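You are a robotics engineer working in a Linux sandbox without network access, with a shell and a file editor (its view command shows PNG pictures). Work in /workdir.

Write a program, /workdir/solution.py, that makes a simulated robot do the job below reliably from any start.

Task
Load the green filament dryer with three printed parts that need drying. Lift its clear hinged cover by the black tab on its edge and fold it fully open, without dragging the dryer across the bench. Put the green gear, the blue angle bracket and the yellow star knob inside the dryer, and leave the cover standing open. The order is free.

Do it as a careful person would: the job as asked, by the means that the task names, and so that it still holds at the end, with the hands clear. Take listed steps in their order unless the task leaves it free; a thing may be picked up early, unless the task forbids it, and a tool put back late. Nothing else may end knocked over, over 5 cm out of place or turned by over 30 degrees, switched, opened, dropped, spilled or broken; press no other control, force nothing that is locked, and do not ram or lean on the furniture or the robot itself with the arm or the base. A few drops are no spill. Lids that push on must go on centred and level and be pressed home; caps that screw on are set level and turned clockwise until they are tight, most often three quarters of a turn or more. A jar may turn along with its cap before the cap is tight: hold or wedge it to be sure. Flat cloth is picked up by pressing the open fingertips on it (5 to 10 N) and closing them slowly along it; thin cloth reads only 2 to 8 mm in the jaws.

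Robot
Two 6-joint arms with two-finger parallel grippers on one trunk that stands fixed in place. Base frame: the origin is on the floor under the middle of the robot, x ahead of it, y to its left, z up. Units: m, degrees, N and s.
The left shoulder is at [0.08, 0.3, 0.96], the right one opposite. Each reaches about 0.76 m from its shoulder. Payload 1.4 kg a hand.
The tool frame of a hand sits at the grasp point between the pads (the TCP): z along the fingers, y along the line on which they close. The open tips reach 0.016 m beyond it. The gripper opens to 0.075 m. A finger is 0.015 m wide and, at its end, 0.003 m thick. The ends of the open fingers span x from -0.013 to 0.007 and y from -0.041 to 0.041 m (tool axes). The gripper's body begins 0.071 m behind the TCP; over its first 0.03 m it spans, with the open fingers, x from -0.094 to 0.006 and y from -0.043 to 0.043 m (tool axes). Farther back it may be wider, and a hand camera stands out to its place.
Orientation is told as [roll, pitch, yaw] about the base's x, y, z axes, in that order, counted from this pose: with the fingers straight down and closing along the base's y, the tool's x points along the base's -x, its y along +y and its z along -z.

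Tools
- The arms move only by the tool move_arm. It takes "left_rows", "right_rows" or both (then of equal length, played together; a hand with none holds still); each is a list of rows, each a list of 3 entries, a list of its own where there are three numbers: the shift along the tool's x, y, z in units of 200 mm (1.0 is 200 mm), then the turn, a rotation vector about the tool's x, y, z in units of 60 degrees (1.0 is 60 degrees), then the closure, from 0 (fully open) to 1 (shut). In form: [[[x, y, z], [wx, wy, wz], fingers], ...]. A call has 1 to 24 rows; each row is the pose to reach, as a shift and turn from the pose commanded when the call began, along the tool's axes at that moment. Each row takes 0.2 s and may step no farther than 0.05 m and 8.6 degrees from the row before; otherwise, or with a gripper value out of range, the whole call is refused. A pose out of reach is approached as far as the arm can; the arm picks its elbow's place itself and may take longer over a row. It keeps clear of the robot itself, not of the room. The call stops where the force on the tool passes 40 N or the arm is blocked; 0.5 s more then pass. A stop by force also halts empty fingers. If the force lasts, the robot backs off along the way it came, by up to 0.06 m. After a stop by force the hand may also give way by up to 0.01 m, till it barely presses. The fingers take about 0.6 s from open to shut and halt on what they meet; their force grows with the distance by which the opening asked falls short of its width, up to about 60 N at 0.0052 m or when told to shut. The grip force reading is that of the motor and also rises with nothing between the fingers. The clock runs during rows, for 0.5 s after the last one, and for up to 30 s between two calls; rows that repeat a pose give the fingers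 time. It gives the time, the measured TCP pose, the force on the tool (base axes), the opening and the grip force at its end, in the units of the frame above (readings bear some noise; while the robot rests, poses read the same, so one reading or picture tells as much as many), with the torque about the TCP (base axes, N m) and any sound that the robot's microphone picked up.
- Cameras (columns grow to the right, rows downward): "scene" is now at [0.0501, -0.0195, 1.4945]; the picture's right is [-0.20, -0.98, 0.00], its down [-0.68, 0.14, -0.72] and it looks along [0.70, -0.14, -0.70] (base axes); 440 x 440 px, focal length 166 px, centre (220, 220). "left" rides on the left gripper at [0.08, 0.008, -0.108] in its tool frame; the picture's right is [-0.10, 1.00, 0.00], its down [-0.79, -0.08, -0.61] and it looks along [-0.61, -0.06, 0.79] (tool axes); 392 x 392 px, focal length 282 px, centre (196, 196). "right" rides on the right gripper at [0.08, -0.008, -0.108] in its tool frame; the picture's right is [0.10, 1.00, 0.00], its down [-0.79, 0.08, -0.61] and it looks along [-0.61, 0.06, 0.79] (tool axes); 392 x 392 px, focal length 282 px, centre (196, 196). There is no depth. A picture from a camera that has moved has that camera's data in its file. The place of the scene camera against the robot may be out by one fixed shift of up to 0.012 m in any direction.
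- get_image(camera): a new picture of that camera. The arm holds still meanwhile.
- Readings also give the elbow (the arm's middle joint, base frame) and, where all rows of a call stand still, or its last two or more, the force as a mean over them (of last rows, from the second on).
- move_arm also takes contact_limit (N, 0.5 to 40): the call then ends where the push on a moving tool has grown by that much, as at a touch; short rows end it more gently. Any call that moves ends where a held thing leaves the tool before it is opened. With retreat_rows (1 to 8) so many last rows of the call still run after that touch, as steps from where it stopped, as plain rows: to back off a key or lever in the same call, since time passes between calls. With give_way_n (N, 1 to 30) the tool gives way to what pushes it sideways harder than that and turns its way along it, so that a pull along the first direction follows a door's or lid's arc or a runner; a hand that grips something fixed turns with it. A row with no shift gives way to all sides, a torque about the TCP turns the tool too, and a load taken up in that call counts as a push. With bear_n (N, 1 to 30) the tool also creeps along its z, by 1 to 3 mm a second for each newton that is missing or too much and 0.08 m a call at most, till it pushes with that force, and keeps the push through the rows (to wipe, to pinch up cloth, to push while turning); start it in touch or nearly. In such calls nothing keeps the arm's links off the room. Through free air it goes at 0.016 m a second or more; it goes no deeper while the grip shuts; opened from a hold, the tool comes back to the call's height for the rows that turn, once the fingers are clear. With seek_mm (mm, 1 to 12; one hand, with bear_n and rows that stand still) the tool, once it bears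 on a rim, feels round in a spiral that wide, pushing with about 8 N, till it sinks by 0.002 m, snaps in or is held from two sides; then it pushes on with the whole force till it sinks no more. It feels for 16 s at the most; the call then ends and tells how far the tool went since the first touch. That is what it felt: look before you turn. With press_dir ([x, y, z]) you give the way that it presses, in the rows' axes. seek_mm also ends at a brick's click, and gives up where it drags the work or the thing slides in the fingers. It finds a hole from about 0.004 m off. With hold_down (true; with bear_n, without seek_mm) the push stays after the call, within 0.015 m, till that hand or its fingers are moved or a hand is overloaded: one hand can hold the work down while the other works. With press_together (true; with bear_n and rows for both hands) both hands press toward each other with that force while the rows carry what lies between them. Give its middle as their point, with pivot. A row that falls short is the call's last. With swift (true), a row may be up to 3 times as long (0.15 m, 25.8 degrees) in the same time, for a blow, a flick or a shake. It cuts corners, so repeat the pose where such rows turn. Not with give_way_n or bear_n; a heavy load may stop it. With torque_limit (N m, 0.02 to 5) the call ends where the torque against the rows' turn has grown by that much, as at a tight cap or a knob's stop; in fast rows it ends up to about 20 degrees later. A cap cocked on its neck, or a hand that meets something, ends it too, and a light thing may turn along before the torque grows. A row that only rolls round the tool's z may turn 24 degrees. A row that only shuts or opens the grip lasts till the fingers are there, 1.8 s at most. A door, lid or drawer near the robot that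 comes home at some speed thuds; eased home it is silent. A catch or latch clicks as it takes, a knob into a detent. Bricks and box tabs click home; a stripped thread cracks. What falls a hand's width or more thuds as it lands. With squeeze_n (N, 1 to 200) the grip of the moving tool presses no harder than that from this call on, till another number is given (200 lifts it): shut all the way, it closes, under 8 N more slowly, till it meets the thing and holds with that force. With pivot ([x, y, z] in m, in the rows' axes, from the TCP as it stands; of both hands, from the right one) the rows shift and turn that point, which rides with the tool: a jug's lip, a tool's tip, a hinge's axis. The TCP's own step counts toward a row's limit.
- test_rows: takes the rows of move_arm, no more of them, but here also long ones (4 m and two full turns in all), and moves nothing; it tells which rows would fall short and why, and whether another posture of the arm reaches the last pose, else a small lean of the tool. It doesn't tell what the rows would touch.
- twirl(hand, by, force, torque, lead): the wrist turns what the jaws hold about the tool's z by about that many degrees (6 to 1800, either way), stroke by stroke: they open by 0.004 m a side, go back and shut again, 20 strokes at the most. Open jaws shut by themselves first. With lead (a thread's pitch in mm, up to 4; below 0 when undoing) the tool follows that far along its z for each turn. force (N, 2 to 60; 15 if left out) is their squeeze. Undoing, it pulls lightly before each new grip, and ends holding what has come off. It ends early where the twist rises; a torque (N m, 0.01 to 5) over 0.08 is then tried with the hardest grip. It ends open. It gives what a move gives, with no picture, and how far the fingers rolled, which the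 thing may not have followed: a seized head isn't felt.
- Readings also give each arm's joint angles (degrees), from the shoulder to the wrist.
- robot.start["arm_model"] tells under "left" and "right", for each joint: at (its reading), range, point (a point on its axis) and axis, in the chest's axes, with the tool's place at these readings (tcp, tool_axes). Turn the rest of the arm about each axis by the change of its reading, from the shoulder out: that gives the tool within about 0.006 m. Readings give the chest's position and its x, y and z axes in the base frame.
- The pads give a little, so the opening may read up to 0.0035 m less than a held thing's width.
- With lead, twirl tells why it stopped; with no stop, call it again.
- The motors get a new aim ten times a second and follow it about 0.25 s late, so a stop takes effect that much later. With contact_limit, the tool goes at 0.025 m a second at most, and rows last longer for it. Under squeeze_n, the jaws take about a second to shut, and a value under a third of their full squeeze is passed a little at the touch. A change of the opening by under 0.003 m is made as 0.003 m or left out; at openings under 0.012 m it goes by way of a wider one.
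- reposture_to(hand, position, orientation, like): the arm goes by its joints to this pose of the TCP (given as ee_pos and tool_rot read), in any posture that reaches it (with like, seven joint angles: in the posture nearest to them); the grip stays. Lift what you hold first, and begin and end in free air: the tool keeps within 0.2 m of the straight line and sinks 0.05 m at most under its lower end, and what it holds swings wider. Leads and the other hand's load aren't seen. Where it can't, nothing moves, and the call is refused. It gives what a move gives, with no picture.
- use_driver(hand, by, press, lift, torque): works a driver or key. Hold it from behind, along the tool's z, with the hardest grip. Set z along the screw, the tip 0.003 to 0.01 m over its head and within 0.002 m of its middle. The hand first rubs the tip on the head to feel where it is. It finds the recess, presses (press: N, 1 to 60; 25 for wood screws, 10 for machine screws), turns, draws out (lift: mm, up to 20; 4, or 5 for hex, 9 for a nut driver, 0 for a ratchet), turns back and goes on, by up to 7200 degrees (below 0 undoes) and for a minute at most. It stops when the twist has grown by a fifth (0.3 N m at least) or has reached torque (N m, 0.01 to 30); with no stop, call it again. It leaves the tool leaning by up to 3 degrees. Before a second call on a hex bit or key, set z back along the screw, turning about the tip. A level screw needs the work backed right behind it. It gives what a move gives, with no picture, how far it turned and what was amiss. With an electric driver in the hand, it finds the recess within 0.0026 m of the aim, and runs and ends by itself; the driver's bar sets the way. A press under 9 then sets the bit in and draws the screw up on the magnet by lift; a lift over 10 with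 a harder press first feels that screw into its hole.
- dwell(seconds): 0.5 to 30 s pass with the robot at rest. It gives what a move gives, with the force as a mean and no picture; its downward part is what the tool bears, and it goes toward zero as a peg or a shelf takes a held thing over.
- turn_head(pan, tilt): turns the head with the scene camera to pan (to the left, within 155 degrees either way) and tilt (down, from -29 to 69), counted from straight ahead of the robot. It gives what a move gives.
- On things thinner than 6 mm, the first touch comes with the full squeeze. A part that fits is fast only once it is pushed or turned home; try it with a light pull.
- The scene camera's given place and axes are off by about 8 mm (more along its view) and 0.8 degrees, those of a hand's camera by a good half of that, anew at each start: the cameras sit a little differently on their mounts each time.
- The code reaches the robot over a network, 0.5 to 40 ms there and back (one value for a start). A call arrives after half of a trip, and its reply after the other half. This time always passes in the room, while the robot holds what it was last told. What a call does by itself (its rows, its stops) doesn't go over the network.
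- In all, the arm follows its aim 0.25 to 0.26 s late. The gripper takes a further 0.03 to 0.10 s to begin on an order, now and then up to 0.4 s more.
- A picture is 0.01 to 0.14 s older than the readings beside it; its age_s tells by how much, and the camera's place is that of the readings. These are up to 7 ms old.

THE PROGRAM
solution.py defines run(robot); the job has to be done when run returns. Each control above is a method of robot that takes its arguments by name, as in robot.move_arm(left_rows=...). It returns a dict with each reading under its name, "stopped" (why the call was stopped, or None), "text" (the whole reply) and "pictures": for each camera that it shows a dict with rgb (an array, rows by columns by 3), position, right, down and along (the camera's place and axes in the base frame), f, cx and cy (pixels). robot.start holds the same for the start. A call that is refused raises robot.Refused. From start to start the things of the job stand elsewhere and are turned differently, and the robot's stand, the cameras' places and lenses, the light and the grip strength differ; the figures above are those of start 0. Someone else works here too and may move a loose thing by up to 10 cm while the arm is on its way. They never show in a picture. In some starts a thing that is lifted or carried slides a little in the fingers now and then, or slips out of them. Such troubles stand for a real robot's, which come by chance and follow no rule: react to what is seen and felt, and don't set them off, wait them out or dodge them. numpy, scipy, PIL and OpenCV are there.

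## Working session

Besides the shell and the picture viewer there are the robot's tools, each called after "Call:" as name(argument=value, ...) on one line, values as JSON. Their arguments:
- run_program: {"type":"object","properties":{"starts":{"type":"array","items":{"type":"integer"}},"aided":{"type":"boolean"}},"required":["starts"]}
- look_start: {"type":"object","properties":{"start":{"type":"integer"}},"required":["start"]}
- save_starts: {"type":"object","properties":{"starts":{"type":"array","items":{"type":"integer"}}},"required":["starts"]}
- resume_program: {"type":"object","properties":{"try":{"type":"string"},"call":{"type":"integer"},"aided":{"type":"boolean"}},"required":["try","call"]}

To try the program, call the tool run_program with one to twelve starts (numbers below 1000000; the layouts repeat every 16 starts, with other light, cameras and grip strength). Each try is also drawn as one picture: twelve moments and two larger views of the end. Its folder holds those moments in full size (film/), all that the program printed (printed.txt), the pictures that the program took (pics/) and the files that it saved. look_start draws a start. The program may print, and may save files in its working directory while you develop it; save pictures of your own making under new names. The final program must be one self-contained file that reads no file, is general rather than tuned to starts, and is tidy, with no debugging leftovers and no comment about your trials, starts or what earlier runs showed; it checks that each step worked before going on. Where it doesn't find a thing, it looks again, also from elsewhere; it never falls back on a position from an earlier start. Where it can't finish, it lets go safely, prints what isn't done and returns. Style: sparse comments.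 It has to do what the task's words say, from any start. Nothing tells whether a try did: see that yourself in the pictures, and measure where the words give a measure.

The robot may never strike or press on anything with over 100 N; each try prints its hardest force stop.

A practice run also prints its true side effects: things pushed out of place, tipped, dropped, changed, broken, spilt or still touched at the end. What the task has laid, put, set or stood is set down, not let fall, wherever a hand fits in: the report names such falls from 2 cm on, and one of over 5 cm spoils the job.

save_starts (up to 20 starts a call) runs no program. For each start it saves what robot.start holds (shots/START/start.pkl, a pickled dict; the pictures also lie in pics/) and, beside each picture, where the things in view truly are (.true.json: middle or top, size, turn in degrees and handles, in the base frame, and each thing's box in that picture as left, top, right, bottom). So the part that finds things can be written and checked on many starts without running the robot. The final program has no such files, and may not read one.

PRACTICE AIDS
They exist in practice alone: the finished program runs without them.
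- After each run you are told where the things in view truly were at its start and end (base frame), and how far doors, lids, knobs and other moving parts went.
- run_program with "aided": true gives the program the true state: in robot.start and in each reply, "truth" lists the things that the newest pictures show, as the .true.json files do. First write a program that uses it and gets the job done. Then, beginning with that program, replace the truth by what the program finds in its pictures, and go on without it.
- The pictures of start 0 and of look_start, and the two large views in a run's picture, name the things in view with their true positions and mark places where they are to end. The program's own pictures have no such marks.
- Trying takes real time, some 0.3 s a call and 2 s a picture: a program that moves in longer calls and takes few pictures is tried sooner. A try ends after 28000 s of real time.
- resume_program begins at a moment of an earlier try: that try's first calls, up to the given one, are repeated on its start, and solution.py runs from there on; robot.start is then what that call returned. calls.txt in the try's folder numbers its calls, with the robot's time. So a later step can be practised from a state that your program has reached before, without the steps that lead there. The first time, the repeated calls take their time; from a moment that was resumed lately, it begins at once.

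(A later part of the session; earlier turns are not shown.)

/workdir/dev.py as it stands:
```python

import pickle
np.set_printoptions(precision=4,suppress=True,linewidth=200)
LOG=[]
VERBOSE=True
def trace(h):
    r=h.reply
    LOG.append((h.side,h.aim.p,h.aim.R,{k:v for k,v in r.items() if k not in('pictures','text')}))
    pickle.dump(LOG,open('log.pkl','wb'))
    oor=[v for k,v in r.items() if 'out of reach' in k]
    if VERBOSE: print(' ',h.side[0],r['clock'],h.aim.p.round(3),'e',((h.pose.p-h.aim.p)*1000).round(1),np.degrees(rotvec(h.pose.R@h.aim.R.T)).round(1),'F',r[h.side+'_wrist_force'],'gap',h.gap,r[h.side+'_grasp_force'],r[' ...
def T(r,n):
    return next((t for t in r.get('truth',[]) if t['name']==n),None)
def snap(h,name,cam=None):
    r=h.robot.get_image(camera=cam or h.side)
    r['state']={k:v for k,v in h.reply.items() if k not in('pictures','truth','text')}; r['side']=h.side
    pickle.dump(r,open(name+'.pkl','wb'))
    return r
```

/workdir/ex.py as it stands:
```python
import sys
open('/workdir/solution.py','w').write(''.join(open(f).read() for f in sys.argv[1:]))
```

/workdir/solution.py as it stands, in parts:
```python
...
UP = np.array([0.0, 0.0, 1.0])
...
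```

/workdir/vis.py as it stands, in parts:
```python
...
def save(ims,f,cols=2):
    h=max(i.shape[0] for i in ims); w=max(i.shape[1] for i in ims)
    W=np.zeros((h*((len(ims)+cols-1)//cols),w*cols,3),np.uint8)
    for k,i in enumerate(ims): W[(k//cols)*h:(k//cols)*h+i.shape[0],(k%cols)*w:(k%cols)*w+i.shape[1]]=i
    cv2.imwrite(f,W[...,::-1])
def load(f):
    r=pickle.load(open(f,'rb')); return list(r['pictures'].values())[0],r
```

Call:
run_program(starts=[0,1,3,4,6,7,9,10,13,14], aided=true)

```text
start 0: the program ran to its end; ended at 44 s after 41 calls; force stops 0; side effects: none; picture: runs/009_start0/film.png
truly, at the start (base frame, m): filament dryer lid middle [0.57, 0.0, 0.955], turned to -0.0 degrees (shut 0.0, open 98.0); plastic gear middle [0.36, -0.196, 0.858], turned 153.0 degrees; filament dryer well top [0.575, 0.0, 0.88], turned -90.0 degrees; plastic bracket middle [0.495, 0.16, 0.868], turned 10.0 degrees; yellow knob middle [0.559, 0.177, 0.867], turned -5.0 degrees; filament dryer middle [0.553, 0.0, 0.885], turned -90.0 degrees; plywood blank middle [0.404, -0.31, 0.853], turned -91.0 degrees; plywood blank middle [0.404, -0.422, 0.853], turned -87.0 degrees; filament spool middle [0.469, 0.405, 0.882], turned 157.0 degrees; filament dryer heat dial middle [0.391, -0.084, 0.878], turned to 0.0 degrees (shut 0.0, open 120.0); plywood blank middle [0.404, -0.534, 0.853], turned -93.0 degrees; laser engraver lid middle [0.707, -0.41, 0.987], turned to 0.0 degrees (shut 0.0, open 88.0)
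truly, at the end (base frame, m): filament dryer lid middle [0.57, 0.0, 0.955], turned to -0.0 degrees (shut 0.0, open 98.0); plastic gear middle [0.36, -0.196, 0.858], turned 153.0 degrees; plastic bracket middle [0.495, 0.16, 0.868], turned 10.0 degrees; yellow knob middle [0.559, 0.177, 0.867], turned -5.0 degrees; filament dryer middle [0.553, 0.0, 0.885], turned -90.0 degrees; plywood blank middle [0.404, -0.534, 0.853], turned -93.0 degrees; plywood blank middle [0.404, -0.422, 0.853], turned -87.0 degrees; laser engraver stop key middle [0.481, -0.52, 0.905], slid to -0.0 (shut 0.0, open 0.002); laser engraver start key middle [0.481, -0.47, 0.905], slid to -0.0 (shut 0.0, open 0.002); filament spool middle [0.469, 0.405, 0.882], turned 157.0 degrees; plywood blank middle [0.404, -0.31, 0.853], turned -91.0 degrees
truly, parts that move: filament dryer lid turns from 0 (shut) to 98 (open) degrees: -0 at the start, -0 to -0 on the way, -0 at the end; filament dryer heat dial turns from 0 (shut) to 120 (open) degrees: 0 at the start, 0 to 0 on the way, 0 at the end; laser engraver lid turns from 0 (shut) to 88 (open) degrees: 0 at the start, 0 to 0 on the way, 0 at the end; laser engraver switch turns from -7 (shut) to 7 (open) degrees: -7 at the start, -7 to -7 on the way, -7 at the end; filament dryer switch turns from -7 (shut) to 7 (open) degrees: -7 at the start, -7 to -7 on the way, -7 at the end; filament printer bed slides from -85 (shut) to 15 (open) mm: 0 at the start, 0 to 0 on the way, 0 at the end; filament printer print head slides from -90 (shut) to 90 (open) mm: 0 at the start, 0 to 0 on the way, 0 at the end; laser engraver stop key slides from 0 (shut) to 2 (open) mm: -0 at the start, -0 to -0 on the way, -0 at the end
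[  0.262    7.8432 104.5316  67.3238   0.4991  -0.162 ] [0.264  0.2522 0.074 ] [ 0.044  -0.      0.1663] [-140.      -88.        0.      -74.2365  -85.     -108.    ] [140.     118.     161.2365 101.7635  85.     108.    ]
[ -0.1855   8.04   104.4997  67.359   -0.3997   0.1855] [0.264  0.2523 0.074 ] [ 0.044  -0.      0.1663] [-140.     -88.       0.     -74.228  -85.    -108.   ] [140.    118.    161.228 101.772  85.    108.   ]

start 1: the program ran to its end; ended at 44 s after 39 calls; force stops 0; side effects: none; picture: runs/009_start1/film.png
truly, at the start (base frame, m): filament dryer lid middle [0.57, 0.05, 0.955], turned to -0.0 degrees (shut 0.0, open 98.0); plastic gear middle [0.455, -0.146, 0.858], turned -150.0 degrees; filament dryer well top [0.575, 0.05, 0.88], turned -90.0 degrees; plastic bracket middle [0.497, 0.227, 0.868], turned 94.0 degrees; yellow knob middle [0.596, 0.216, 0.867], turned 33.0 degrees; filament dryer middle [0.553, 0.05, 0.885], turned -90.0 degrees; plywood blank middle [0.404, -0.26, 0.853], turned -91.0 degrees; plywood blank middle [0.404, -0.372, 0.853], turned -87.0 degrees; filament dryer switch middle [0.394, 0.14, 0.882], turned to -7.0 degrees (shut -7.0, open 7.0); filament spool middle [0.469, 0.455, 0.882], turned 157.0 degrees; plywood blank middle [0.404, -0.484, 0.853], turned -93.0 degrees; laser engraver switch middle [0.478, -0.18, 0.905], turned to -7.0 degrees (shut -7.0, open 7.0); laser engraver start key middle [0.481, -0.42, 0.905], slid to -0.0 (shut 0.0, open 0.002); filament dryer heat dial middle [0.391, -0.034, 0.878], turned to 0.0 degrees (shut 0.0, open 120.0); laser engraver lid middle [0.707, -0.36, 0.987], turned to 0.0 degrees (shut 0.0, open 88.0); filament printer bed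 middle [0.679, 0.63, 0.928], slid to 0.0 (shut -0.085, open 0.015)
truly, at the end (base frame, m): filament dryer lid middle [0.57, 0.05, 0.955], turned to -0.0 degrees (shut 0.0, open 98.0); plastic gear middle [0.455, -0.146, 0.858], turned -150.0 degrees; filament dryer well top [0.575, 0.05, 0.88], turned -90.0 degrees; plastic bracket middle [0.497, 0.227, 0.868], turned 94.0 degrees; yellow knob middle [0.596, 0.216, 0.867], turned 33.0 degrees; filament dryer middle [0.553, 0.05, 0.885], turned -90.0 degrees; plywood blank middle [0.404, -0.484, 0.853], turned -93.0 degrees; filament spool middle [0.469, 0.455, 0.882], turned 157.0 degrees; plywood blank middle [0.404, -0.372, 0.853], turned -87.0 degrees; laser engraver stop key middle [0.481, -0.47, 0.905], slid to -0.0 (shut 0.0, open 0.002); laser engraver start key middle [0.481, -0.42, 0.905], slid to -0.0 (shut 0.0, open 0.002); plywood blank middle [0.404, -0.26, 0.853], turned -91.0 degrees
truly, parts that move: filament dryer lid turns from 0 (shut) to 98 (open) degrees: -0 at the start, -0 to -0 on the way, -0 at the end; filament dryer switch turns from -7 (shut) to 7 (open) degrees: -7 at the start, -7 to -7 on the way, -7 at the end; laser engraver switch turns from -7 (shut) to 7 (open) degrees: -7 at the start, -7 to -7 on the way, -7 at the end; laser engraver start key slides from 0 (shut) to 2 (open) mm: -0 at the start, -0 to -0 on the way, -0 at the end; filament dryer heat dial turns from 0 (shut) to 120 (open) degrees: 0 at the start, 0 to 0 on the way, 0 at the end; laser engraver lid turns from 0 (shut) to 88 (open) degrees: 0 at the start, 0 to 0 on the way, 0 at the end; filament printer bed slides from -85 (shut) to 15 (open) mm: 0 at the start, 0 to 0 on the way, 0 at the end; laser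 engraver stop key slides from 0 (shut) to 2 (open) mm: -0 at the start, -0 to -0 on the way, -0 at the end
[-0.2926 26.7112 79.4807 73.5071  0.2989 -0.2074] [0.264  0.2522 0.0739] [ 0.0439 -0.      0.1663] [-140.      -88.        0.      -74.2451  -85.     -108.    ] [140.     118.     161.2451 101.7549  85.     108.    ]
[ -0.1836   8.0533 104.489   67.3567  -0.2997   0.1836] [0.264  0.2522 0.0741] [ 0.0439 -0.      0.1662] [-140.      -88.        0.      -74.2241  -85.     -108.    ] [140.     118.     161.2241 101.7759  85.     108.    ]
skip right 0

start 3: the program ran to its end; ended at 43 s after 39 calls; force stops 0; side effects: none; picture: runs/009_start3/film.png
truly, at the start (base frame, m): filament dryer lid middle [0.57, -0.05, 0.955], turned to -0.0 degrees (shut 0.0, open 98.0); plastic gear middle [0.431, -0.27, 0.858], turned 26.0 degrees; filament dryer well top [0.575, -0.05, 0.88], turned -90.0 degrees; plastic bracket middle [0.443, 0.12, 0.868], turned -137.0 degrees; yellow knob middle [0.565, 0.122, 0.867], turned -138.0 degrees; filament dryer middle [0.553, -0.05, 0.885], turned -90.0 degrees; plywood blank middle [0.404, -0.36, 0.853], turned -91.0 degrees; filament spool middle [0.469, 0.355, 0.882], turned 157.0 degrees; filament dryer heat dial middle [0.391, -0.134, 0.878], turned to 0.0 degrees (shut 0.0, open 120.0); plywood blank middle [0.404, -0.472, 0.853], turned -87.0 degrees; filament dryer switch middle [0.394, 0.04, 0.882], turned to -7.0 degrees (shut -7.0, open 7.0); plywood blank middle [0.404, -0.584, 0.853], turned -93.0 degrees; filament printer bed middle [0.679, 0.53, 0.928], slid to 0.0 (shut -0.085, open 0.015); laser engraver lid middle [0.707, -0.46, 0.987], turned to 0.0 degrees (shut 0.0, open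 88.0)
truly, at the end (base frame, m): filament dryer lid middle [0.57, -0.05, 0.955], turned to -0.0 degrees (shut 0.0, open 98.0); plastic gear middle [0.431, -0.27, 0.858], turned 26.0 degrees; filament dryer well top [0.575, -0.05, 0.88], turned -90.0 degrees; plastic bracket middle [0.443, 0.12, 0.868], turned -137.0 degrees; yellow knob middle [0.565, 0.122, 0.867], turned -138.0 degrees; filament dryer middle [0.553, -0.05, 0.885], turned -90.0 degrees; plywood blank middle [0.404, -0.472, 0.853], turned -87.0 degrees; plywood blank middle [0.404, -0.584, 0.853], turned -93.0 degrees; laser engraver start key middle [0.481, -0.52, 0.905], slid to -0.0 (shut 0.0, open 0.002); plywood blank middle [0.404, -0.36, 0.853], turned -91.0 degrees; filament spool middle [0.469, 0.355, 0.882], turned 157.0 degrees
truly, parts that move: filament dryer lid turns from 0 (shut) to 98 (open) degrees: -0 at the start, -0 to -0 on the way, -0 at the end; filament dryer heat dial turns from 0 (shut) to 120 (open) degrees: 0 at the start, 0 to 0 on the way, 0 at the end; filament dryer switch turns from -7 (shut) to 7 (open) degrees: -7 at the start, -7 to -7 on the way, -7 at the end; filament printer bed slides from -85 (shut) to 15 (open) mm: 0 at the start, 0 to 0 on the way, 0 at the end; laser engraver lid turns from 0 (shut) to 88 (open) degrees: 0 at the start, 0 to 0 on the way, 0 at the end; laser engraver switch turns from -7 (shut) to 7 (open) degrees: -7 at the start, -7 to -7 on the way, -7 at the end; filament printer print head slides from -90 (shut) to 90 (open) mm: 0 at the start, 0 to 0 on the way, 0 at the end; laser engraver start key slides from 0 (shut) to 2 (open) mm: -0 at the start, -0 to -0 on the way, -0 at the end
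[  0.2368   7.6415 104.4657  66.8946  -0.3059  -0.3367] [0.264  0.2522 0.0741] [ 0.044  -0.      0.1662] [-140.      -88.        0.      -74.2251  -85.     -108.    ] [140.     118.     161.2251 101.7749  85.     108.    ]
[ -0.3467   7.9665 104.5765  67.0579   0.2017   0.2467] [0.264  0.2522 0.074 ] [0.0439 0.     0.1663] [-140.      -88.        0.      -74.2608  -85.     -108.    ] [140.     118.     161.2608 101.7392  85.     108.    ]
skip left 0

start 4: the program ran to its end; ended at 47 s after 41 calls; force stops 0; side effects: none; picture: runs/009_start4/film.png
truly, at the start (base frame, m): filament dryer lid middle [0.52, -0.05, 0.955], turned to -0.0 degrees (shut 0.0, open 98.0); plastic gear middle [0.38, -0.25, 0.858], turned -172.0 degrees; filament dryer well top [0.525, -0.05, 0.88], turned -90.0 degrees; plastic bracket middle [0.332, 0.12, 0.868], turned -2.0 degrees; yellow knob middle [0.542, 0.178, 0.867], turned -144.0 degrees; filament dryer middle [0.503, -0.05, 0.885], turned -90.0 degrees; plywood blank middle [0.354, -0.36, 0.853], turned -91.0 degrees; laser engraver switch middle [0.428, -0.28, 0.905], turned to -7.0 degrees (shut -7.0, open 7.0); filament spool middle [0.419, 0.355, 0.882], turned 157.0 degrees; filament dryer heat dial middle [0.341, -0.134, 0.878], turned to 0.0 degrees (shut 0.0, open 120.0); plywood blank middle [0.354, -0.472, 0.853], turned -87.0 degrees; filament dryer switch middle [0.344, 0.04, 0.882], turned to -7.0 degrees (shut -7.0, open 7.0); plywood blank middle [0.354, -0.584, 0.853], turned -93.0 degrees; filament printer bed middle [0.629, 0.53, 0.928], slid to 0.0 (shut -0.085, open 0.015); filament dryer plug middle [0.77, -0.05, 0.871], turned -90.0 degrees; laser engraver lid middle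 [0.657, -0.46, 0.987], turned to 0.0 degrees (shut 0.0, open 88.0)
truly, at the end (base frame, m): filament dryer lid middle [0.52, -0.05, 0.955], turned to -0.0 degrees (shut 0.0, open 98.0); plastic gear middle [0.38, -0.25, 0.858], turned -172.0 degrees; filament dryer well top [0.525, -0.05, 0.88], turned -90.0 degrees; plastic bracket middle [0.332, 0.12, 0.868], turned -2.0 degrees; yellow knob middle [0.542, 0.178, 0.867], turned -144.0 degrees; filament dryer middle [0.503, -0.05, 0.885], turned -90.0 degrees; plywood blank middle [0.354, -0.472, 0.853], turned -87.0 degrees; plywood blank middle [0.354, -0.584, 0.853], turned -93.0 degrees; laser engraver start key middle [0.431, -0.52, 0.905], slid to -0.0 (shut 0.0, open 0.002); laser engraver stop key middle [0.431, -0.57, 0.905], slid to -0.0 (shut 0.0, open 0.002); plywood blank middle [0.354, -0.36, 0.853], turned -91.0 degrees; filament spool middle [0.419, 0.355, 0.882], turned 157.0 degrees; filament printer switch middle [0.523, 0.665, 0.874], turned to -7.0 degrees (shut -7.0, open 7.0); filament dryer heat dial middle [0.341, -0.134, 0.878], turned to 0.0 degrees (shut 0.0, open 120.0); filament printer bed middle [0.629, 0.53, 0.928], slid to 0.0 (shut -0.085, open 0.015)
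truly, parts that move: filament dryer lid turns from 0 (shut) to 98 (open) degrees: -0 at the start, -0 to -0 on the way, -0 at the end; laser engraver switch turns from -7 (shut) to 7 (open) degrees: -7 at the start, -7 to -7 on the way, -7 at the end; filament dryer heat dial turns from 0 (shut) to 120 (open) degrees: 0 at the start, 0 to 0 on the way, 0 at the end; filament dryer switch turns from -7 (shut) to 7 (open) degrees: -7 at the start, -7 to -7 on the way, -7 at the end; filament printer bed slides from -85 (shut) to 15 (open) mm: 0 at the start, 0 to 0 on the way, 0 at the end; laser engraver lid turns from 0 (shut) to 88 (open) degrees: 0 at the start, 0 to 0 on the way, 0 at the end; filament printer print head slides from -90 (shut) to 90 (open) mm: 0 at the start, 0 to 0 on the way, 0 at the end; filament printer switch turns from -7 (shut) to 7 (open) degrees: -7 at the start, -7 to -7 on the way, -7 at the end
[-12.4144  51.8448  38.2046  90.2788  -0.3773  12.1144] [0.264  0.2523 0.074 ] [ 0.0439 -0.      0.1663] [-140.      -88.        0.      -74.2243  -85.     -108.    ] [140.     118.     161.2243 101.7757  85.     108.    ]
[ -0.3433   8.0335 104.529   67.1351  -0.3982   0.3433] [0.2639 0.2522 0.0739] [ 0.044  -0.      0.1663] [-140.      -88.        0.      -74.2377  -85.     -108.    ] [140.     118.     161.2377 101.7623  85.     108.    ]

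start 6: the program ran to its end; ended at 46 s after 41 calls; force stops 0; side effects: none; picture: runs/009_start6/film.png
truly, at the start (base frame, m): filament dryer lid middle [0.556, 0.001, 0.955], turned to -0.0 degrees (shut 0.0, open 98.0); plastic gear middle [0.434, -0.219, 0.858], turned 23.0 degrees; filament dryer well top [0.561, 0.001, 0.88], turned -88.0 degrees; plastic bracket middle [0.415, 0.219, 0.868], turned 157.0 degrees; yellow knob middle [0.586, 0.17, 0.867], turned -88.0 degrees; filament dryer middle [0.539, 0.001, 0.885], turned -88.0 degrees; plywood blank middle [0.454, -0.31, 0.853], turned -91.0 degrees; plywood blank middle [0.454, -0.422, 0.853], turned -87.0 degrees; laser engraver start key middle [0.531, -0.47, 0.905], slid to -0.0 (shut 0.0, open 0.002); filament dryer heat dial middle [0.379, -0.088, 0.878], turned to 0.0 degrees (shut 0.0, open 120.0); filament dryer switch middle [0.378, 0.086, 0.882], turned to -7.0 degrees (shut -7.0, open 7.0); filament spool middle [0.519, 0.405, 0.882], turned 157.0 degrees; plywood blank middle [0.454, -0.534, 0.853], turned -93.0 degrees; laser engraver stop key middle [0.531, -0.52, 0.905], slid to -0.0 (shut 0.0, open 0.002); laser engraver lid middle [0.757, -0.41, 0.987], turned to 0.0 degrees (shut 0.0, open 88.0)
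truly, at the end (base frame, m): filament dryer lid middle [0.556, 0.001, 0.955], turned to -0.0 degrees (shut 0.0, open 98.0); plastic gear middle [0.434, -0.219, 0.858], turned 23.0 degrees; plastic bracket middle [0.415, 0.219, 0.868], turned 157.0 degrees; yellow knob middle [0.586, 0.17, 0.867], turned -88.0 degrees; filament dryer middle [0.539, 0.001, 0.885], turned -88.0 degrees; plywood blank middle [0.454, -0.534, 0.853], turned -93.0 degrees; plywood blank middle [0.454, -0.422, 0.853], turned -87.0 degrees; laser engraver stop key middle [0.531, -0.52, 0.905], slid to -0.0 (shut 0.0, open 0.002); laser engraver start key middle [0.531, -0.47, 0.905], slid to -0.0 (shut 0.0, open 0.002); plywood blank middle [0.454, -0.31, 0.853], turned -91.0 degrees; filament spool middle [0.519, 0.405, 0.882], turned 157.0 degrees
truly, parts that move: filament dryer lid turns from 0 (shut) to 98 (open) degrees: -0 at the start, -0 to -0 on the way, -0 at the end; laser engraver start key slides from 0 (shut) to 2 (open) mm: -0 at the start, -0 to -0 on the way, -0 at the end; filament dryer heat dial turns from 0 (shut) to 120 (open) degrees: 0 at the start, 0 to 0 on the way, 0 at the end; filament dryer switch turns from -7 (shut) to 7 (open) degrees: -7 at the start, -7 to -7 on the way, -7 at the end; laser engraver stop key slides from 0 (shut) to 2 (open) mm: -0 at the start, -0 to -0 on the way, -0 at the end; laser engraver lid turns from 0 (shut) to 88 (open) degrees: 0 at the start, 0 to 0 on the way, 0 at the end; laser engraver switch turns from -7 (shut) to 7 (open) degrees: -7 at the start, -7 to -7 on the way, -7 at the end
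[ -0.148    7.9968 104.5807  67.2207   0.2988  -0.352 ] [0.2639 0.2523 0.074 ] [0.0439 0.     0.1662] [-140.      -88.        0.      -74.2299  -85.     -108.    ] [140.     118.     161.2299 101.7701  85.     108.    ]
[-0.0996 26.8918 79.5048 73.302  -0.399   0.1996] [0.264  0.2522 0.074 ] [ 0.044  -0.      0.1664] [-140.      -88.        0.      -74.2342  -85.     -108.    ] [140.     118.     161.2342 101.7658  85.     108.    ]

start 7: the program ran to its end; ended at 46 s after 41 calls; force stops 0; side effects: none; picture: runs/009_start7/film.png
truly, at the start (base frame, m): filament dryer lid middle [0.581, -0.004, 0.955], turned to -0.0 degrees (shut 0.0, open 98.0); plastic gear middle [0.45, -0.223, 0.858], turned 92.0 degrees; filament dryer well top [0.586, -0.005, 0.88], turned -97.0 degrees; yellow knob middle [0.607, 0.217, 0.867], turned 154.0 degrees; filament dryer middle [0.564, -0.002, 0.885], turned -97.0 degrees; plywood blank middle [0.404, -0.31, 0.853], turned -91.0 degrees; plywood blank middle [0.404, -0.422, 0.853], turned -87.0 degrees; laser engraver switch middle [0.478, -0.23, 0.905], turned to -7.0 degrees (shut -7.0, open 7.0); filament spool middle [0.469, 0.405, 0.882], turned 157.0 degrees; filament dryer switch middle [0.417, 0.106, 0.882], turned to -7.0 degrees (shut -7.0, open 7.0); filament dryer heat dial middle [0.393, -0.066, 0.878], turned to 0.0 degrees (shut 0.0, open 120.0); plywood blank middle [0.404, -0.534, 0.853], turned -93.0 degrees; filament printer stop key middle [0.576, 0.452, 0.88], slid to -0.0 (shut 0.0, open 0.002); laser engraver lid middle [0.707, -0.41, 0.987], turned to 0.0 degrees (shut 0.0, open 88.0)
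truly, at the end (base frame, m): filament dryer lid middle [0.581, -0.004, 0.955], turned to -0.0 degrees (shut 0.0, open 98.0); plastic gear middle [0.45, -0.223, 0.858], turned 92.0 degrees; filament dryer well top [0.586, -0.005, 0.88], turned -97.0 degrees; plastic bracket middle [0.433, 0.187, 0.868], turned -171.0 degrees; yellow knob middle [0.607, 0.217, 0.867], turned 154.0 degrees; filament dryer middle [0.564, -0.002, 0.885], turned -97.0 degrees; plywood blank middle [0.404, -0.534, 0.853], turned -93.0 degrees; plywood blank middle [0.404, -0.422, 0.853], turned -87.0 degrees; laser engraver stop key middle [0.481, -0.52, 0.905], slid to -0.0 (shut 0.0, open 0.002); laser engraver start key middle [0.481, -0.47, 0.905], slid to -0.0 (shut 0.0, open 0.002); filament spool middle [0.469, 0.405, 0.882], turned 157.0 degrees; plywood blank middle [0.404, -0.31, 0.853], turned -91.0 degrees; filament printer stop key middle [0.576, 0.452, 0.88], slid to -0.0 (shut 0.0, open 0.002); laser engraver switch middle [0.478, -0.23, 0.905], turned to -7.0 degrees (shut -7.0, open 7.0)
truly, parts that move: filament dryer lid turns from 0 (shut) to 98 (open) degrees: -0 at the start, -0 to -0 on the way, -0 at the end; laser engraver switch turns from -7 (shut) to 7 (open) degrees: -7 at the start, -7 to -7 on the way, -7 at the end; filament dryer switch turns from -7 (shut) to 7 (open) degrees: -7 at the start, -7 to -7 on the way, -7 at the end; filament dryer heat dial turns from 0 (shut) to 120 (open) degrees: 0 at the start, 0 to 0 on the way, 0 at the end; filament printer stop key slides from 0 (shut) to 2 (open) mm: -0 at the start, -0 to -0 on the way, -0 at the end; laser engraver lid turns from 0 (shut) to 88 (open) degrees: 0 at the start, 0 to 0 on the way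, 0 at the end; laser engraver stop key slides from 0 (shut) to 2 (open) mm: -0 at the start, -0 to -0 on the way, -0 at the end; laser engraver start key slides from 0 (shut) to 2 (open) mm: -0 at the start, -0 to -0 on the way, -0 at the end
[ -0.2281   7.9912 104.4512  67.4591  -0.5003  -0.172 ] [0.264  0.2522 0.074 ] [ 0.044  -0.      0.1663] [-140.      -88.        0.      -74.2422  -85.     -108.    ] [140.     118.     161.2422 101.7578  85.     108.    ]
[ -0.2231   8.0015 104.5635  67.2339  -0.2992   0.2231] [0.264  0.2522 0.074 ] [0.044  0.     0.1664] [-140.      -88.        0.      -74.2156  -85.     -108.    ] [140.     118.     161.2156 101.7844  85.     108.    ]

start 9: the program ran to its end; ended at 43 s after 39 calls; force stops 0; side effects: none; picture: runs/009_start9/film.png
truly, at the start (base frame, m): filament dryer lid middle [0.57, 0.05, 0.955], turned to -0.0 degrees (shut 0.0, open 98.0); plastic gear middle [0.366, -0.137, 0.858], turned -89.0 degrees; filament dryer well top [0.575, 0.05, 0.88], turned -90.0 degrees; plastic bracket middle [0.432, 0.279, 0.868], turned -22.0 degrees; yellow knob middle [0.417, 0.217, 0.867], turned 128.0 degrees; filament dryer middle [0.553, 0.05, 0.885], turned -90.0 degrees; plywood blank middle [0.404, -0.26, 0.853], turned -91.0 degrees; plywood blank middle [0.404, -0.372, 0.853], turned -87.0 degrees; filament spool middle [0.469, 0.455, 0.882], turned 157.0 degrees; plywood blank middle [0.404, -0.484, 0.853], turned -93.0 degrees; filament dryer heat dial middle [0.391, -0.034, 0.878], turned to 0.0 degrees (shut 0.0, open 120.0); laser engraver lid middle [0.707, -0.36, 0.987], turned to 0.0 degrees (shut 0.0, open 88.0); filament printer bed middle [0.679, 0.63, 0.928], slid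 to 0.0 (shut -0.085, open 0.015)
truly, at the end (base frame, m): filament dryer lid middle [0.57, 0.05, 0.955], turned to -0.0 degrees (shut 0.0, open 98.0); plastic gear middle [0.366, -0.137, 0.858], turned -89.0 degrees; filament dryer well top [0.575, 0.05, 0.88], turned -90.0 degrees; plastic bracket middle [0.432, 0.279, 0.868], turned -22.0 degrees; yellow knob middle [0.417, 0.217, 0.867], turned 128.0 degrees; filament dryer middle [0.553, 0.05, 0.885], turned -90.0 degrees; plywood blank middle [0.404, -0.484, 0.853], turned -93.0 degrees; plywood blank middle [0.404, -0.372, 0.853], turned -87.0 degrees; laser engraver stop key middle [0.481, -0.47, 0.905], slid to -0.0 (shut 0.0, open 0.002); filament spool middle [0.469, 0.455, 0.882], turned 157.0 degrees; laser engraver start key middle [0.481, -0.42, 0.905], slid to -0.0 (shut 0.0, open 0.002); plywood blank middle [0.404, -0.26, 0.853], turned -91.0 degrees
truly, parts that move: filament dryer lid turns from 0 (shut) to 98 (open) degrees: -0 at the start, -0 to -0 on the way, -0 at the end; filament dryer heat dial turns from 0 (shut) to 120 (open) degrees: 0 at the start, 0 to 0 on the way, 0 at the end; laser engraver lid turns from 0 (shut) to 88 (open) degrees: 0 at the start, 0 to 0 on the way, 0 at the end; filament printer bed slides from -85 (shut) to 15 (open) mm: 0 at the start, 0 to 0 on the way, 0 at the end; laser engraver switch turns from -7 (shut) to 7 (open) degrees: -7 at the start, -7 to -7 on the way, -7 at the end; laser engraver start key slides from 0 (shut) to 2 (open) mm: -0 at the start, -0 to -0 on the way, -0 at the end; filament dryer switch turns from -7 (shut) to 7 (open) degrees: -7 at the start, -7 to -7 on the way, -7 at the end; laser engraver stop key slides from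 0 (shut) to 2 (open) mm: -0 at the start, -0 to -0 on the way, -0 at the end
[ 0.3205 26.4837 79.5786 73.536   0.2978 -0.3205] [0.264  0.2523 0.074 ] [0.0441 0.     0.1663] [-140.      -88.        0.      -74.2596  -85.     -108.    ] [140.     118.     161.2596 101.7404  85.     108.    ]
[  0.2322   7.9611 104.4348  67.3041   0.0014   0.2678] [0.264  0.2522 0.074 ] [ 0.0439 -0.      0.1663] [-140.      -88.        0.      -74.2417  -85.     -108.    ] [140.     118.     161.2417 101.7583  85.     108.    ]
skip right 0

start 10: the program ran to its end; ended at 45 s after 41 calls; force stops 0; side effects: none; picture: runs/009_start10/film.png
truly, at the start (base frame, m): filament dryer lid middle [0.57, 0.0, 0.955], turned to -0.0 degrees (shut 0.0, open 98.0); plastic gear middle [0.42, -0.18, 0.858], turned -28.0 degrees; filament dryer well top [0.575, 0.0, 0.88], turned -90.0 degrees; plastic bracket middle [0.354, 0.086, 0.868], turned -37.0 degrees; yellow knob middle [0.517, 0.213, 0.867], turned -119.0 degrees; filament dryer middle [0.553, 0.0, 0.885], turned -90.0 degrees; plywood blank middle [0.404, -0.31, 0.853], turned -91.0 degrees; plywood blank middle [0.404, -0.422, 0.853], turned -87.0 degrees; laser engraver switch middle [0.478, -0.23, 0.905], turned to -7.0 degrees (shut -7.0, open 7.0); filament spool middle [0.469, 0.405, 0.882], turned 157.0 degrees; filament dryer switch middle [0.394, 0.09, 0.882], turned to -7.0 degrees (shut -7.0, open 7.0); filament dryer heat dial middle [0.391, -0.084, 0.878], turned to 0.0 degrees (shut 0.0, open 120.0); plywood blank middle [0.404, -0.534, 0.853], turned -93.0 degrees; laser engraver lid middle [0.707, -0.41, 0.987], turned to 0.0 degrees (shut 0.0, open 88.0)
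truly, at the end (base frame, m): filament dryer lid middle [0.57, 0.0, 0.955], turned to -0.0 degrees (shut 0.0, open 98.0); plastic gear middle [0.42, -0.18, 0.858], turned -28.0 degrees; filament dryer well top [0.575, 0.0, 0.88], turned -90.0 degrees; plastic bracket middle [0.354, 0.086, 0.868], turned -37.0 degrees; yellow knob middle [0.517, 0.213, 0.867], turned -119.0 degrees; filament dryer middle [0.553, 0.0, 0.885], turned -90.0 degrees; plywood blank middle [0.404, -0.534, 0.853], turned -93.0 degrees; plywood blank middle [0.404, -0.422, 0.853], turned -87.0 degrees; laser engraver stop key middle [0.481, -0.52, 0.905], slid to -0.0 (shut 0.0, open 0.002); laser engraver start key middle [0.481, -0.47, 0.905], slid to -0.0 (shut 0.0, open 0.002); filament spool middle [0.469, 0.405, 0.882], turned 157.0 degrees; plywood blank middle [0.404, -0.31, 0.853], turned -91.0 degrees; laser engraver switch middle [0.478, -0.23, 0.905], turned to -7.0 degrees (shut -7.0, open 7.0)
truly, parts that move: filament dryer lid turns from 0 (shut) to 98 (open) degrees: -0 at the start, -0 to -0 on the way, -0 at the end; laser engraver switch turns from -7 (shut) to 7 (open) degrees: -7 at the start, -7 to -7 on the way, -7 at the end; filament dryer switch turns from -7 (shut) to 7 (open) degrees: -7 at the start, -7 to -7 on the way, -7 at the end; filament dryer heat dial turns from 0 (shut) to 120 (open) degrees: 0 at the start, 0 to 0 on the way, 0 at the end; laser engraver lid turns from 0 (shut) to 88 (open) degrees: 0 at the start, 0 to 0 on the way, 0 at the end; laser engraver stop key slides from 0 (shut) to 2 (open) mm: -0 at the start, -0 to -0 on the way, -0 at the end; laser engraver start key slides from 0 (shut) to 2 (open) mm: -0 at the start, -0 to -0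 on the way, -0 at the end; filament printer bed slides from -85 (shut) to 15 (open) mm: 0 at the start, 0 to 0 on the way, 0 at the end
[  0.3007   7.7773 104.3178  68.2035   0.401   -0.2007] [0.264  0.2522 0.074 ] [0.044  0.     0.1664] [-140.      -88.        0.      -74.2495  -85.     -108.    ] [140.     118.     161.2495 101.7505  85.     108.    ]
[ -0.2218   8.0581 104.6383  67.9027  -0.4013   0.1218] [0.264  0.2522 0.074 ] [0.044  0.     0.1664] [-140.      -88.        0.      -74.2349  -85.     -108.    ] [140.     118.     161.2349 101.7651  85.     108.    ]

start 13: the program ran to its end; ended at 45 s after 41 calls; force stops 0; side effects: none; picture: runs/009_start13/film.png
truly, at the start (base frame, m): filament dryer lid middle [0.536, 0.058, 0.955], turned to -0.0 degrees (shut 0.0, open 98.0); plastic gear middle [0.412, -0.152, 0.858], turned 167.0 degrees; filament dryer well top [0.541, 0.059, 0.88], turned -79.0 degrees; plastic bracket middle [0.453, 0.274, 0.868], turned 160.0 degrees; yellow knob middle [0.542, 0.249, 0.867], turned -50.0 degrees; filament dryer middle [0.519, 0.055, 0.885], turned -79.0 degrees; plywood blank middle [0.404, -0.26, 0.853], turned -91.0 degrees; plywood blank middle [0.404, -0.372, 0.853], turned -87.0 degrees; filament spool middle [0.469, 0.455, 0.882], turned 157.0 degrees; filament dryer switch middle [0.347, 0.114, 0.882], turned to -7.0 degrees (shut -7.0, open 7.0); plywood blank middle [0.404, -0.484, 0.853], turned -93.0 degrees; laser engraver switch middle [0.478, -0.18, 0.905], turned to -7.0 degrees (shut -7.0, open 7.0); filament dryer heat dial middle [0.375, -0.057, 0.878], turned to 0.0 degrees (shut 0.0, open 120.0); laser engraver lid middle [0.707, -0.36, 0.987], turned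 to 0.0 degrees (shut 0.0, open 88.0); filament printer bed middle [0.679, 0.63, 0.928], slid to 0.0 (shut -0.085, open 0.015)
truly, at the end (base frame, m): filament dryer lid middle [0.536, 0.058, 0.955], turned to -0.0 degrees (shut 0.0, open 98.0); plastic gear middle [0.412, -0.152, 0.858], turned 167.0 degrees; filament dryer well top [0.541, 0.059, 0.88], turned -79.0 degrees; plastic bracket middle [0.453, 0.274, 0.868], turned 160.0 degrees; yellow knob middle [0.542, 0.249, 0.867], turned -50.0 degrees; filament dryer middle [0.519, 0.055, 0.885], turned -79.0 degrees; plywood blank middle [0.404, -0.484, 0.853], turned -93.0 degrees; plywood blank middle [0.404, -0.372, 0.853], turned -87.0 degrees; filament spool middle [0.469, 0.455, 0.882], turned 157.0 degrees; laser engraver stop key middle [0.481, -0.47, 0.905], slid to -0.0 (shut 0.0, open 0.002); laser engraver start key middle [0.481, -0.42, 0.905], slid to -0.0 (shut 0.0, open 0.002); plywood blank middle [0.404, -0.26, 0.853], turned -91.0 degrees
truly, parts that move: filament dryer lid turns from 0 (shut) to 98 (open) degrees: -0 at the start, -0 to -0 on the way, -0 at the end; filament dryer switch turns from -7 (shut) to 7 (open) degrees: -7 at the start, -7 to -7 on the way, -7 at the end; laser engraver switch turns from -7 (shut) to 7 (open) degrees: -7 at the start, -7 to -7 on the way, -7 at the end; filament dryer heat dial turns from 0 (shut) to 120 (open) degrees: 0 at the start, 0 to 0 on the way, 0 at the end; laser engraver lid turns from 0 (shut) to 88 (open) degrees: 0 at the start, 0 to 0 on the way, 0 at the end; filament printer bed slides from -85 (shut) to 15 (open) mm: 0 at the start, 0 to 0 on the way, 0 at the end; laser engraver stop key slides from 0 (shut) to 2 (open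) mm: -0 at the start, -0 to -0 on the way, -0 at the end; laser engraver start key slides from 0 (shut) to 2 (open) mm: -0 at the start, -0 to -0 on the way, -0 at the end
[-0.3208 26.6753 79.5356 73.7876  0.3    -0.2792] [0.2639 0.2522 0.0741] [0.044  0.     0.1663] [-140.      -88.        0.      -74.2177  -85.     -108.    ] [140.     118.     161.2177 101.7823  85.     108.    ]
[ -0.1938   8.0805 104.4899  67.4303   0.2      0.1938] [0.264  0.2522 0.074 ] [ 0.044  -0.      0.1663] [-140.      -88.        0.      -74.2247  -85.     -108.    ] [140.     118.     161.2247 101.7753  85.     108.    ]

start 14: the program ran to its end; ended at 40 s after 33 calls; force stops 0; side effects: none; picture: runs/009_start14/film.png
truly, at the start (base frame, m): filament dryer lid middle [0.62, 0.15, 0.955], turned to -0.0 degrees (shut 0.0, open 98.0); plastic gear middle [0.413, -0.043, 0.858], turned -11.0 degrees; filament dryer well top [0.625, 0.15, 0.88], turned -90.0 degrees; plastic bracket middle [0.462, 0.386, 0.868], turned 61.0 degrees; yellow knob middle [0.584, 0.317, 0.867], turned 55.0 degrees; filament dryer middle [0.603, 0.15, 0.885], turned -90.0 degrees; plywood blank middle [0.454, -0.272, 0.853], turned -87.0 degrees; plywood blank middle [0.454, -0.384, 0.853], turned -93.0 degrees; laser engraver start key middle [0.531, -0.32, 0.905], slid to -0.0 (shut 0.0, open 0.002); filament dryer switch middle [0.444, 0.24, 0.882], turned to -7.0 degrees (shut -7.0, open 7.0); plywood blank middle [0.454, -0.16, 0.853], turned -91.0 degrees; laser engraver switch middle [0.528, -0.08, 0.905], turned to -7.0 degrees (shut -7.0, open 7.0); filament dryer heat dial middle [0.441, 0.066, 0.878], turned to 0.0 degrees (shut 0.0, open 120.0); filament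 spool middle [0.519, 0.555, 0.882], turned 157.0 degrees; laser engraver lid middle [0.757, -0.26, 0.987], turned to 0.0 degrees (shut 0.0, open 88.0)
truly, at the end (base frame, m): filament dryer lid middle [0.62, 0.15, 0.955], turned to -0.0 degrees (shut 0.0, open 98.0); plastic gear middle [0.413, -0.043, 0.858], turned -11.0 degrees; filament dryer well top [0.625, 0.15, 0.88], turned -90.0 degrees; plastic bracket middle [0.462, 0.386, 0.868], turned 61.0 degrees; yellow knob middle [0.584, 0.317, 0.867], turned 55.0 degrees; filament dryer middle [0.603, 0.15, 0.885], turned -90.0 degrees; plywood blank middle [0.454, -0.384, 0.853], turned -93.0 degrees; filament spool middle [0.519, 0.555, 0.882], turned 157.0 degrees; laser engraver stop key middle [0.531, -0.37, 0.905], slid to -0.0 (shut 0.0, open 0.002); plywood blank middle [0.454, -0.272, 0.853], turned -87.0 degrees; filament dryer switch middle [0.444, 0.24, 0.882], turned to -7.0 degrees (shut -7.0, open 7.0); laser engraver start key middle [0.531, -0.32, 0.905], slid to -0.0 (shut 0.0, open 0.002)
truly, parts that move: filament dryer lid turns from 0 (shut) to 98 (open) degrees: -0 at the start, -0 to -0 on the way, -0 at the end; laser engraver start key slides from 0 (shut) to 2 (open) mm: -0 at the start, -0 to -0 on the way, -0 at the end; filament dryer switch turns from -7 (shut) to 7 (open) degrees: -7 at the start, -7 to -7 on the way, -7 at the end; laser engraver switch turns from -7 (shut) to 7 (open) degrees: -7 at the start, -7 to -7 on the way, -7 at the end; filament dryer heat dial turns from 0 (shut) to 120 (open) degrees: 0 at the start, 0 to 0 on the way, 0 at the end; laser engraver lid turns from 0 (shut) to 88 (open) degrees: 0 at the start, 0 to 0 on the way, 0 at the end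; laser engraver stop key slides from 0 (shut) to 2 (open) mm: -0 at the start, -0 to -0 on the way, -0 at the end; filament printer bed slides from -85 (shut) to 15 (open) mm: 0 at the start, 0 to 0 on the way, 0 at the end
[ -0.3214   7.887  104.5654  67.5489  -0.4     -0.1786] [0.264  0.2522 0.074 ] [ 0.044  -0.      0.1663] [-140.      -88.        0.      -74.2328  -85.     -108.    ] [140.     118.     161.2328 101.7672  85.     108.    ]
[ 0.3357 26.7616 79.5899 73.6471 -0.3     0.2643] [0.264  0.2522 0.0741] [0.044  0.     0.1662] [-140.     -88.       0.     -74.223  -85.    -108.   ] [140.    118.    161.223 101.777  85.    108.   ]
skip right 0
skip right 1
skip right 2
skip right 4
```

```bash
cd /workdir
python3 - <<'E'
from vis import *
import os
ims=[]
for s in (1,4,7,13):
    for n in ('left_wall','left_d0','left_d1','left_d2','right_d3','left_bracket','left_knob','right_gear'):
        p,r=load(f'runs/009_start{s}/{n}.pkl'); ims.append(cv2.resize(p['rgb'],(240,240),interpolation=cv2.INTER_AREA))
save(ims,'pics/m.png',8)
E
```

```text
(no output)
```

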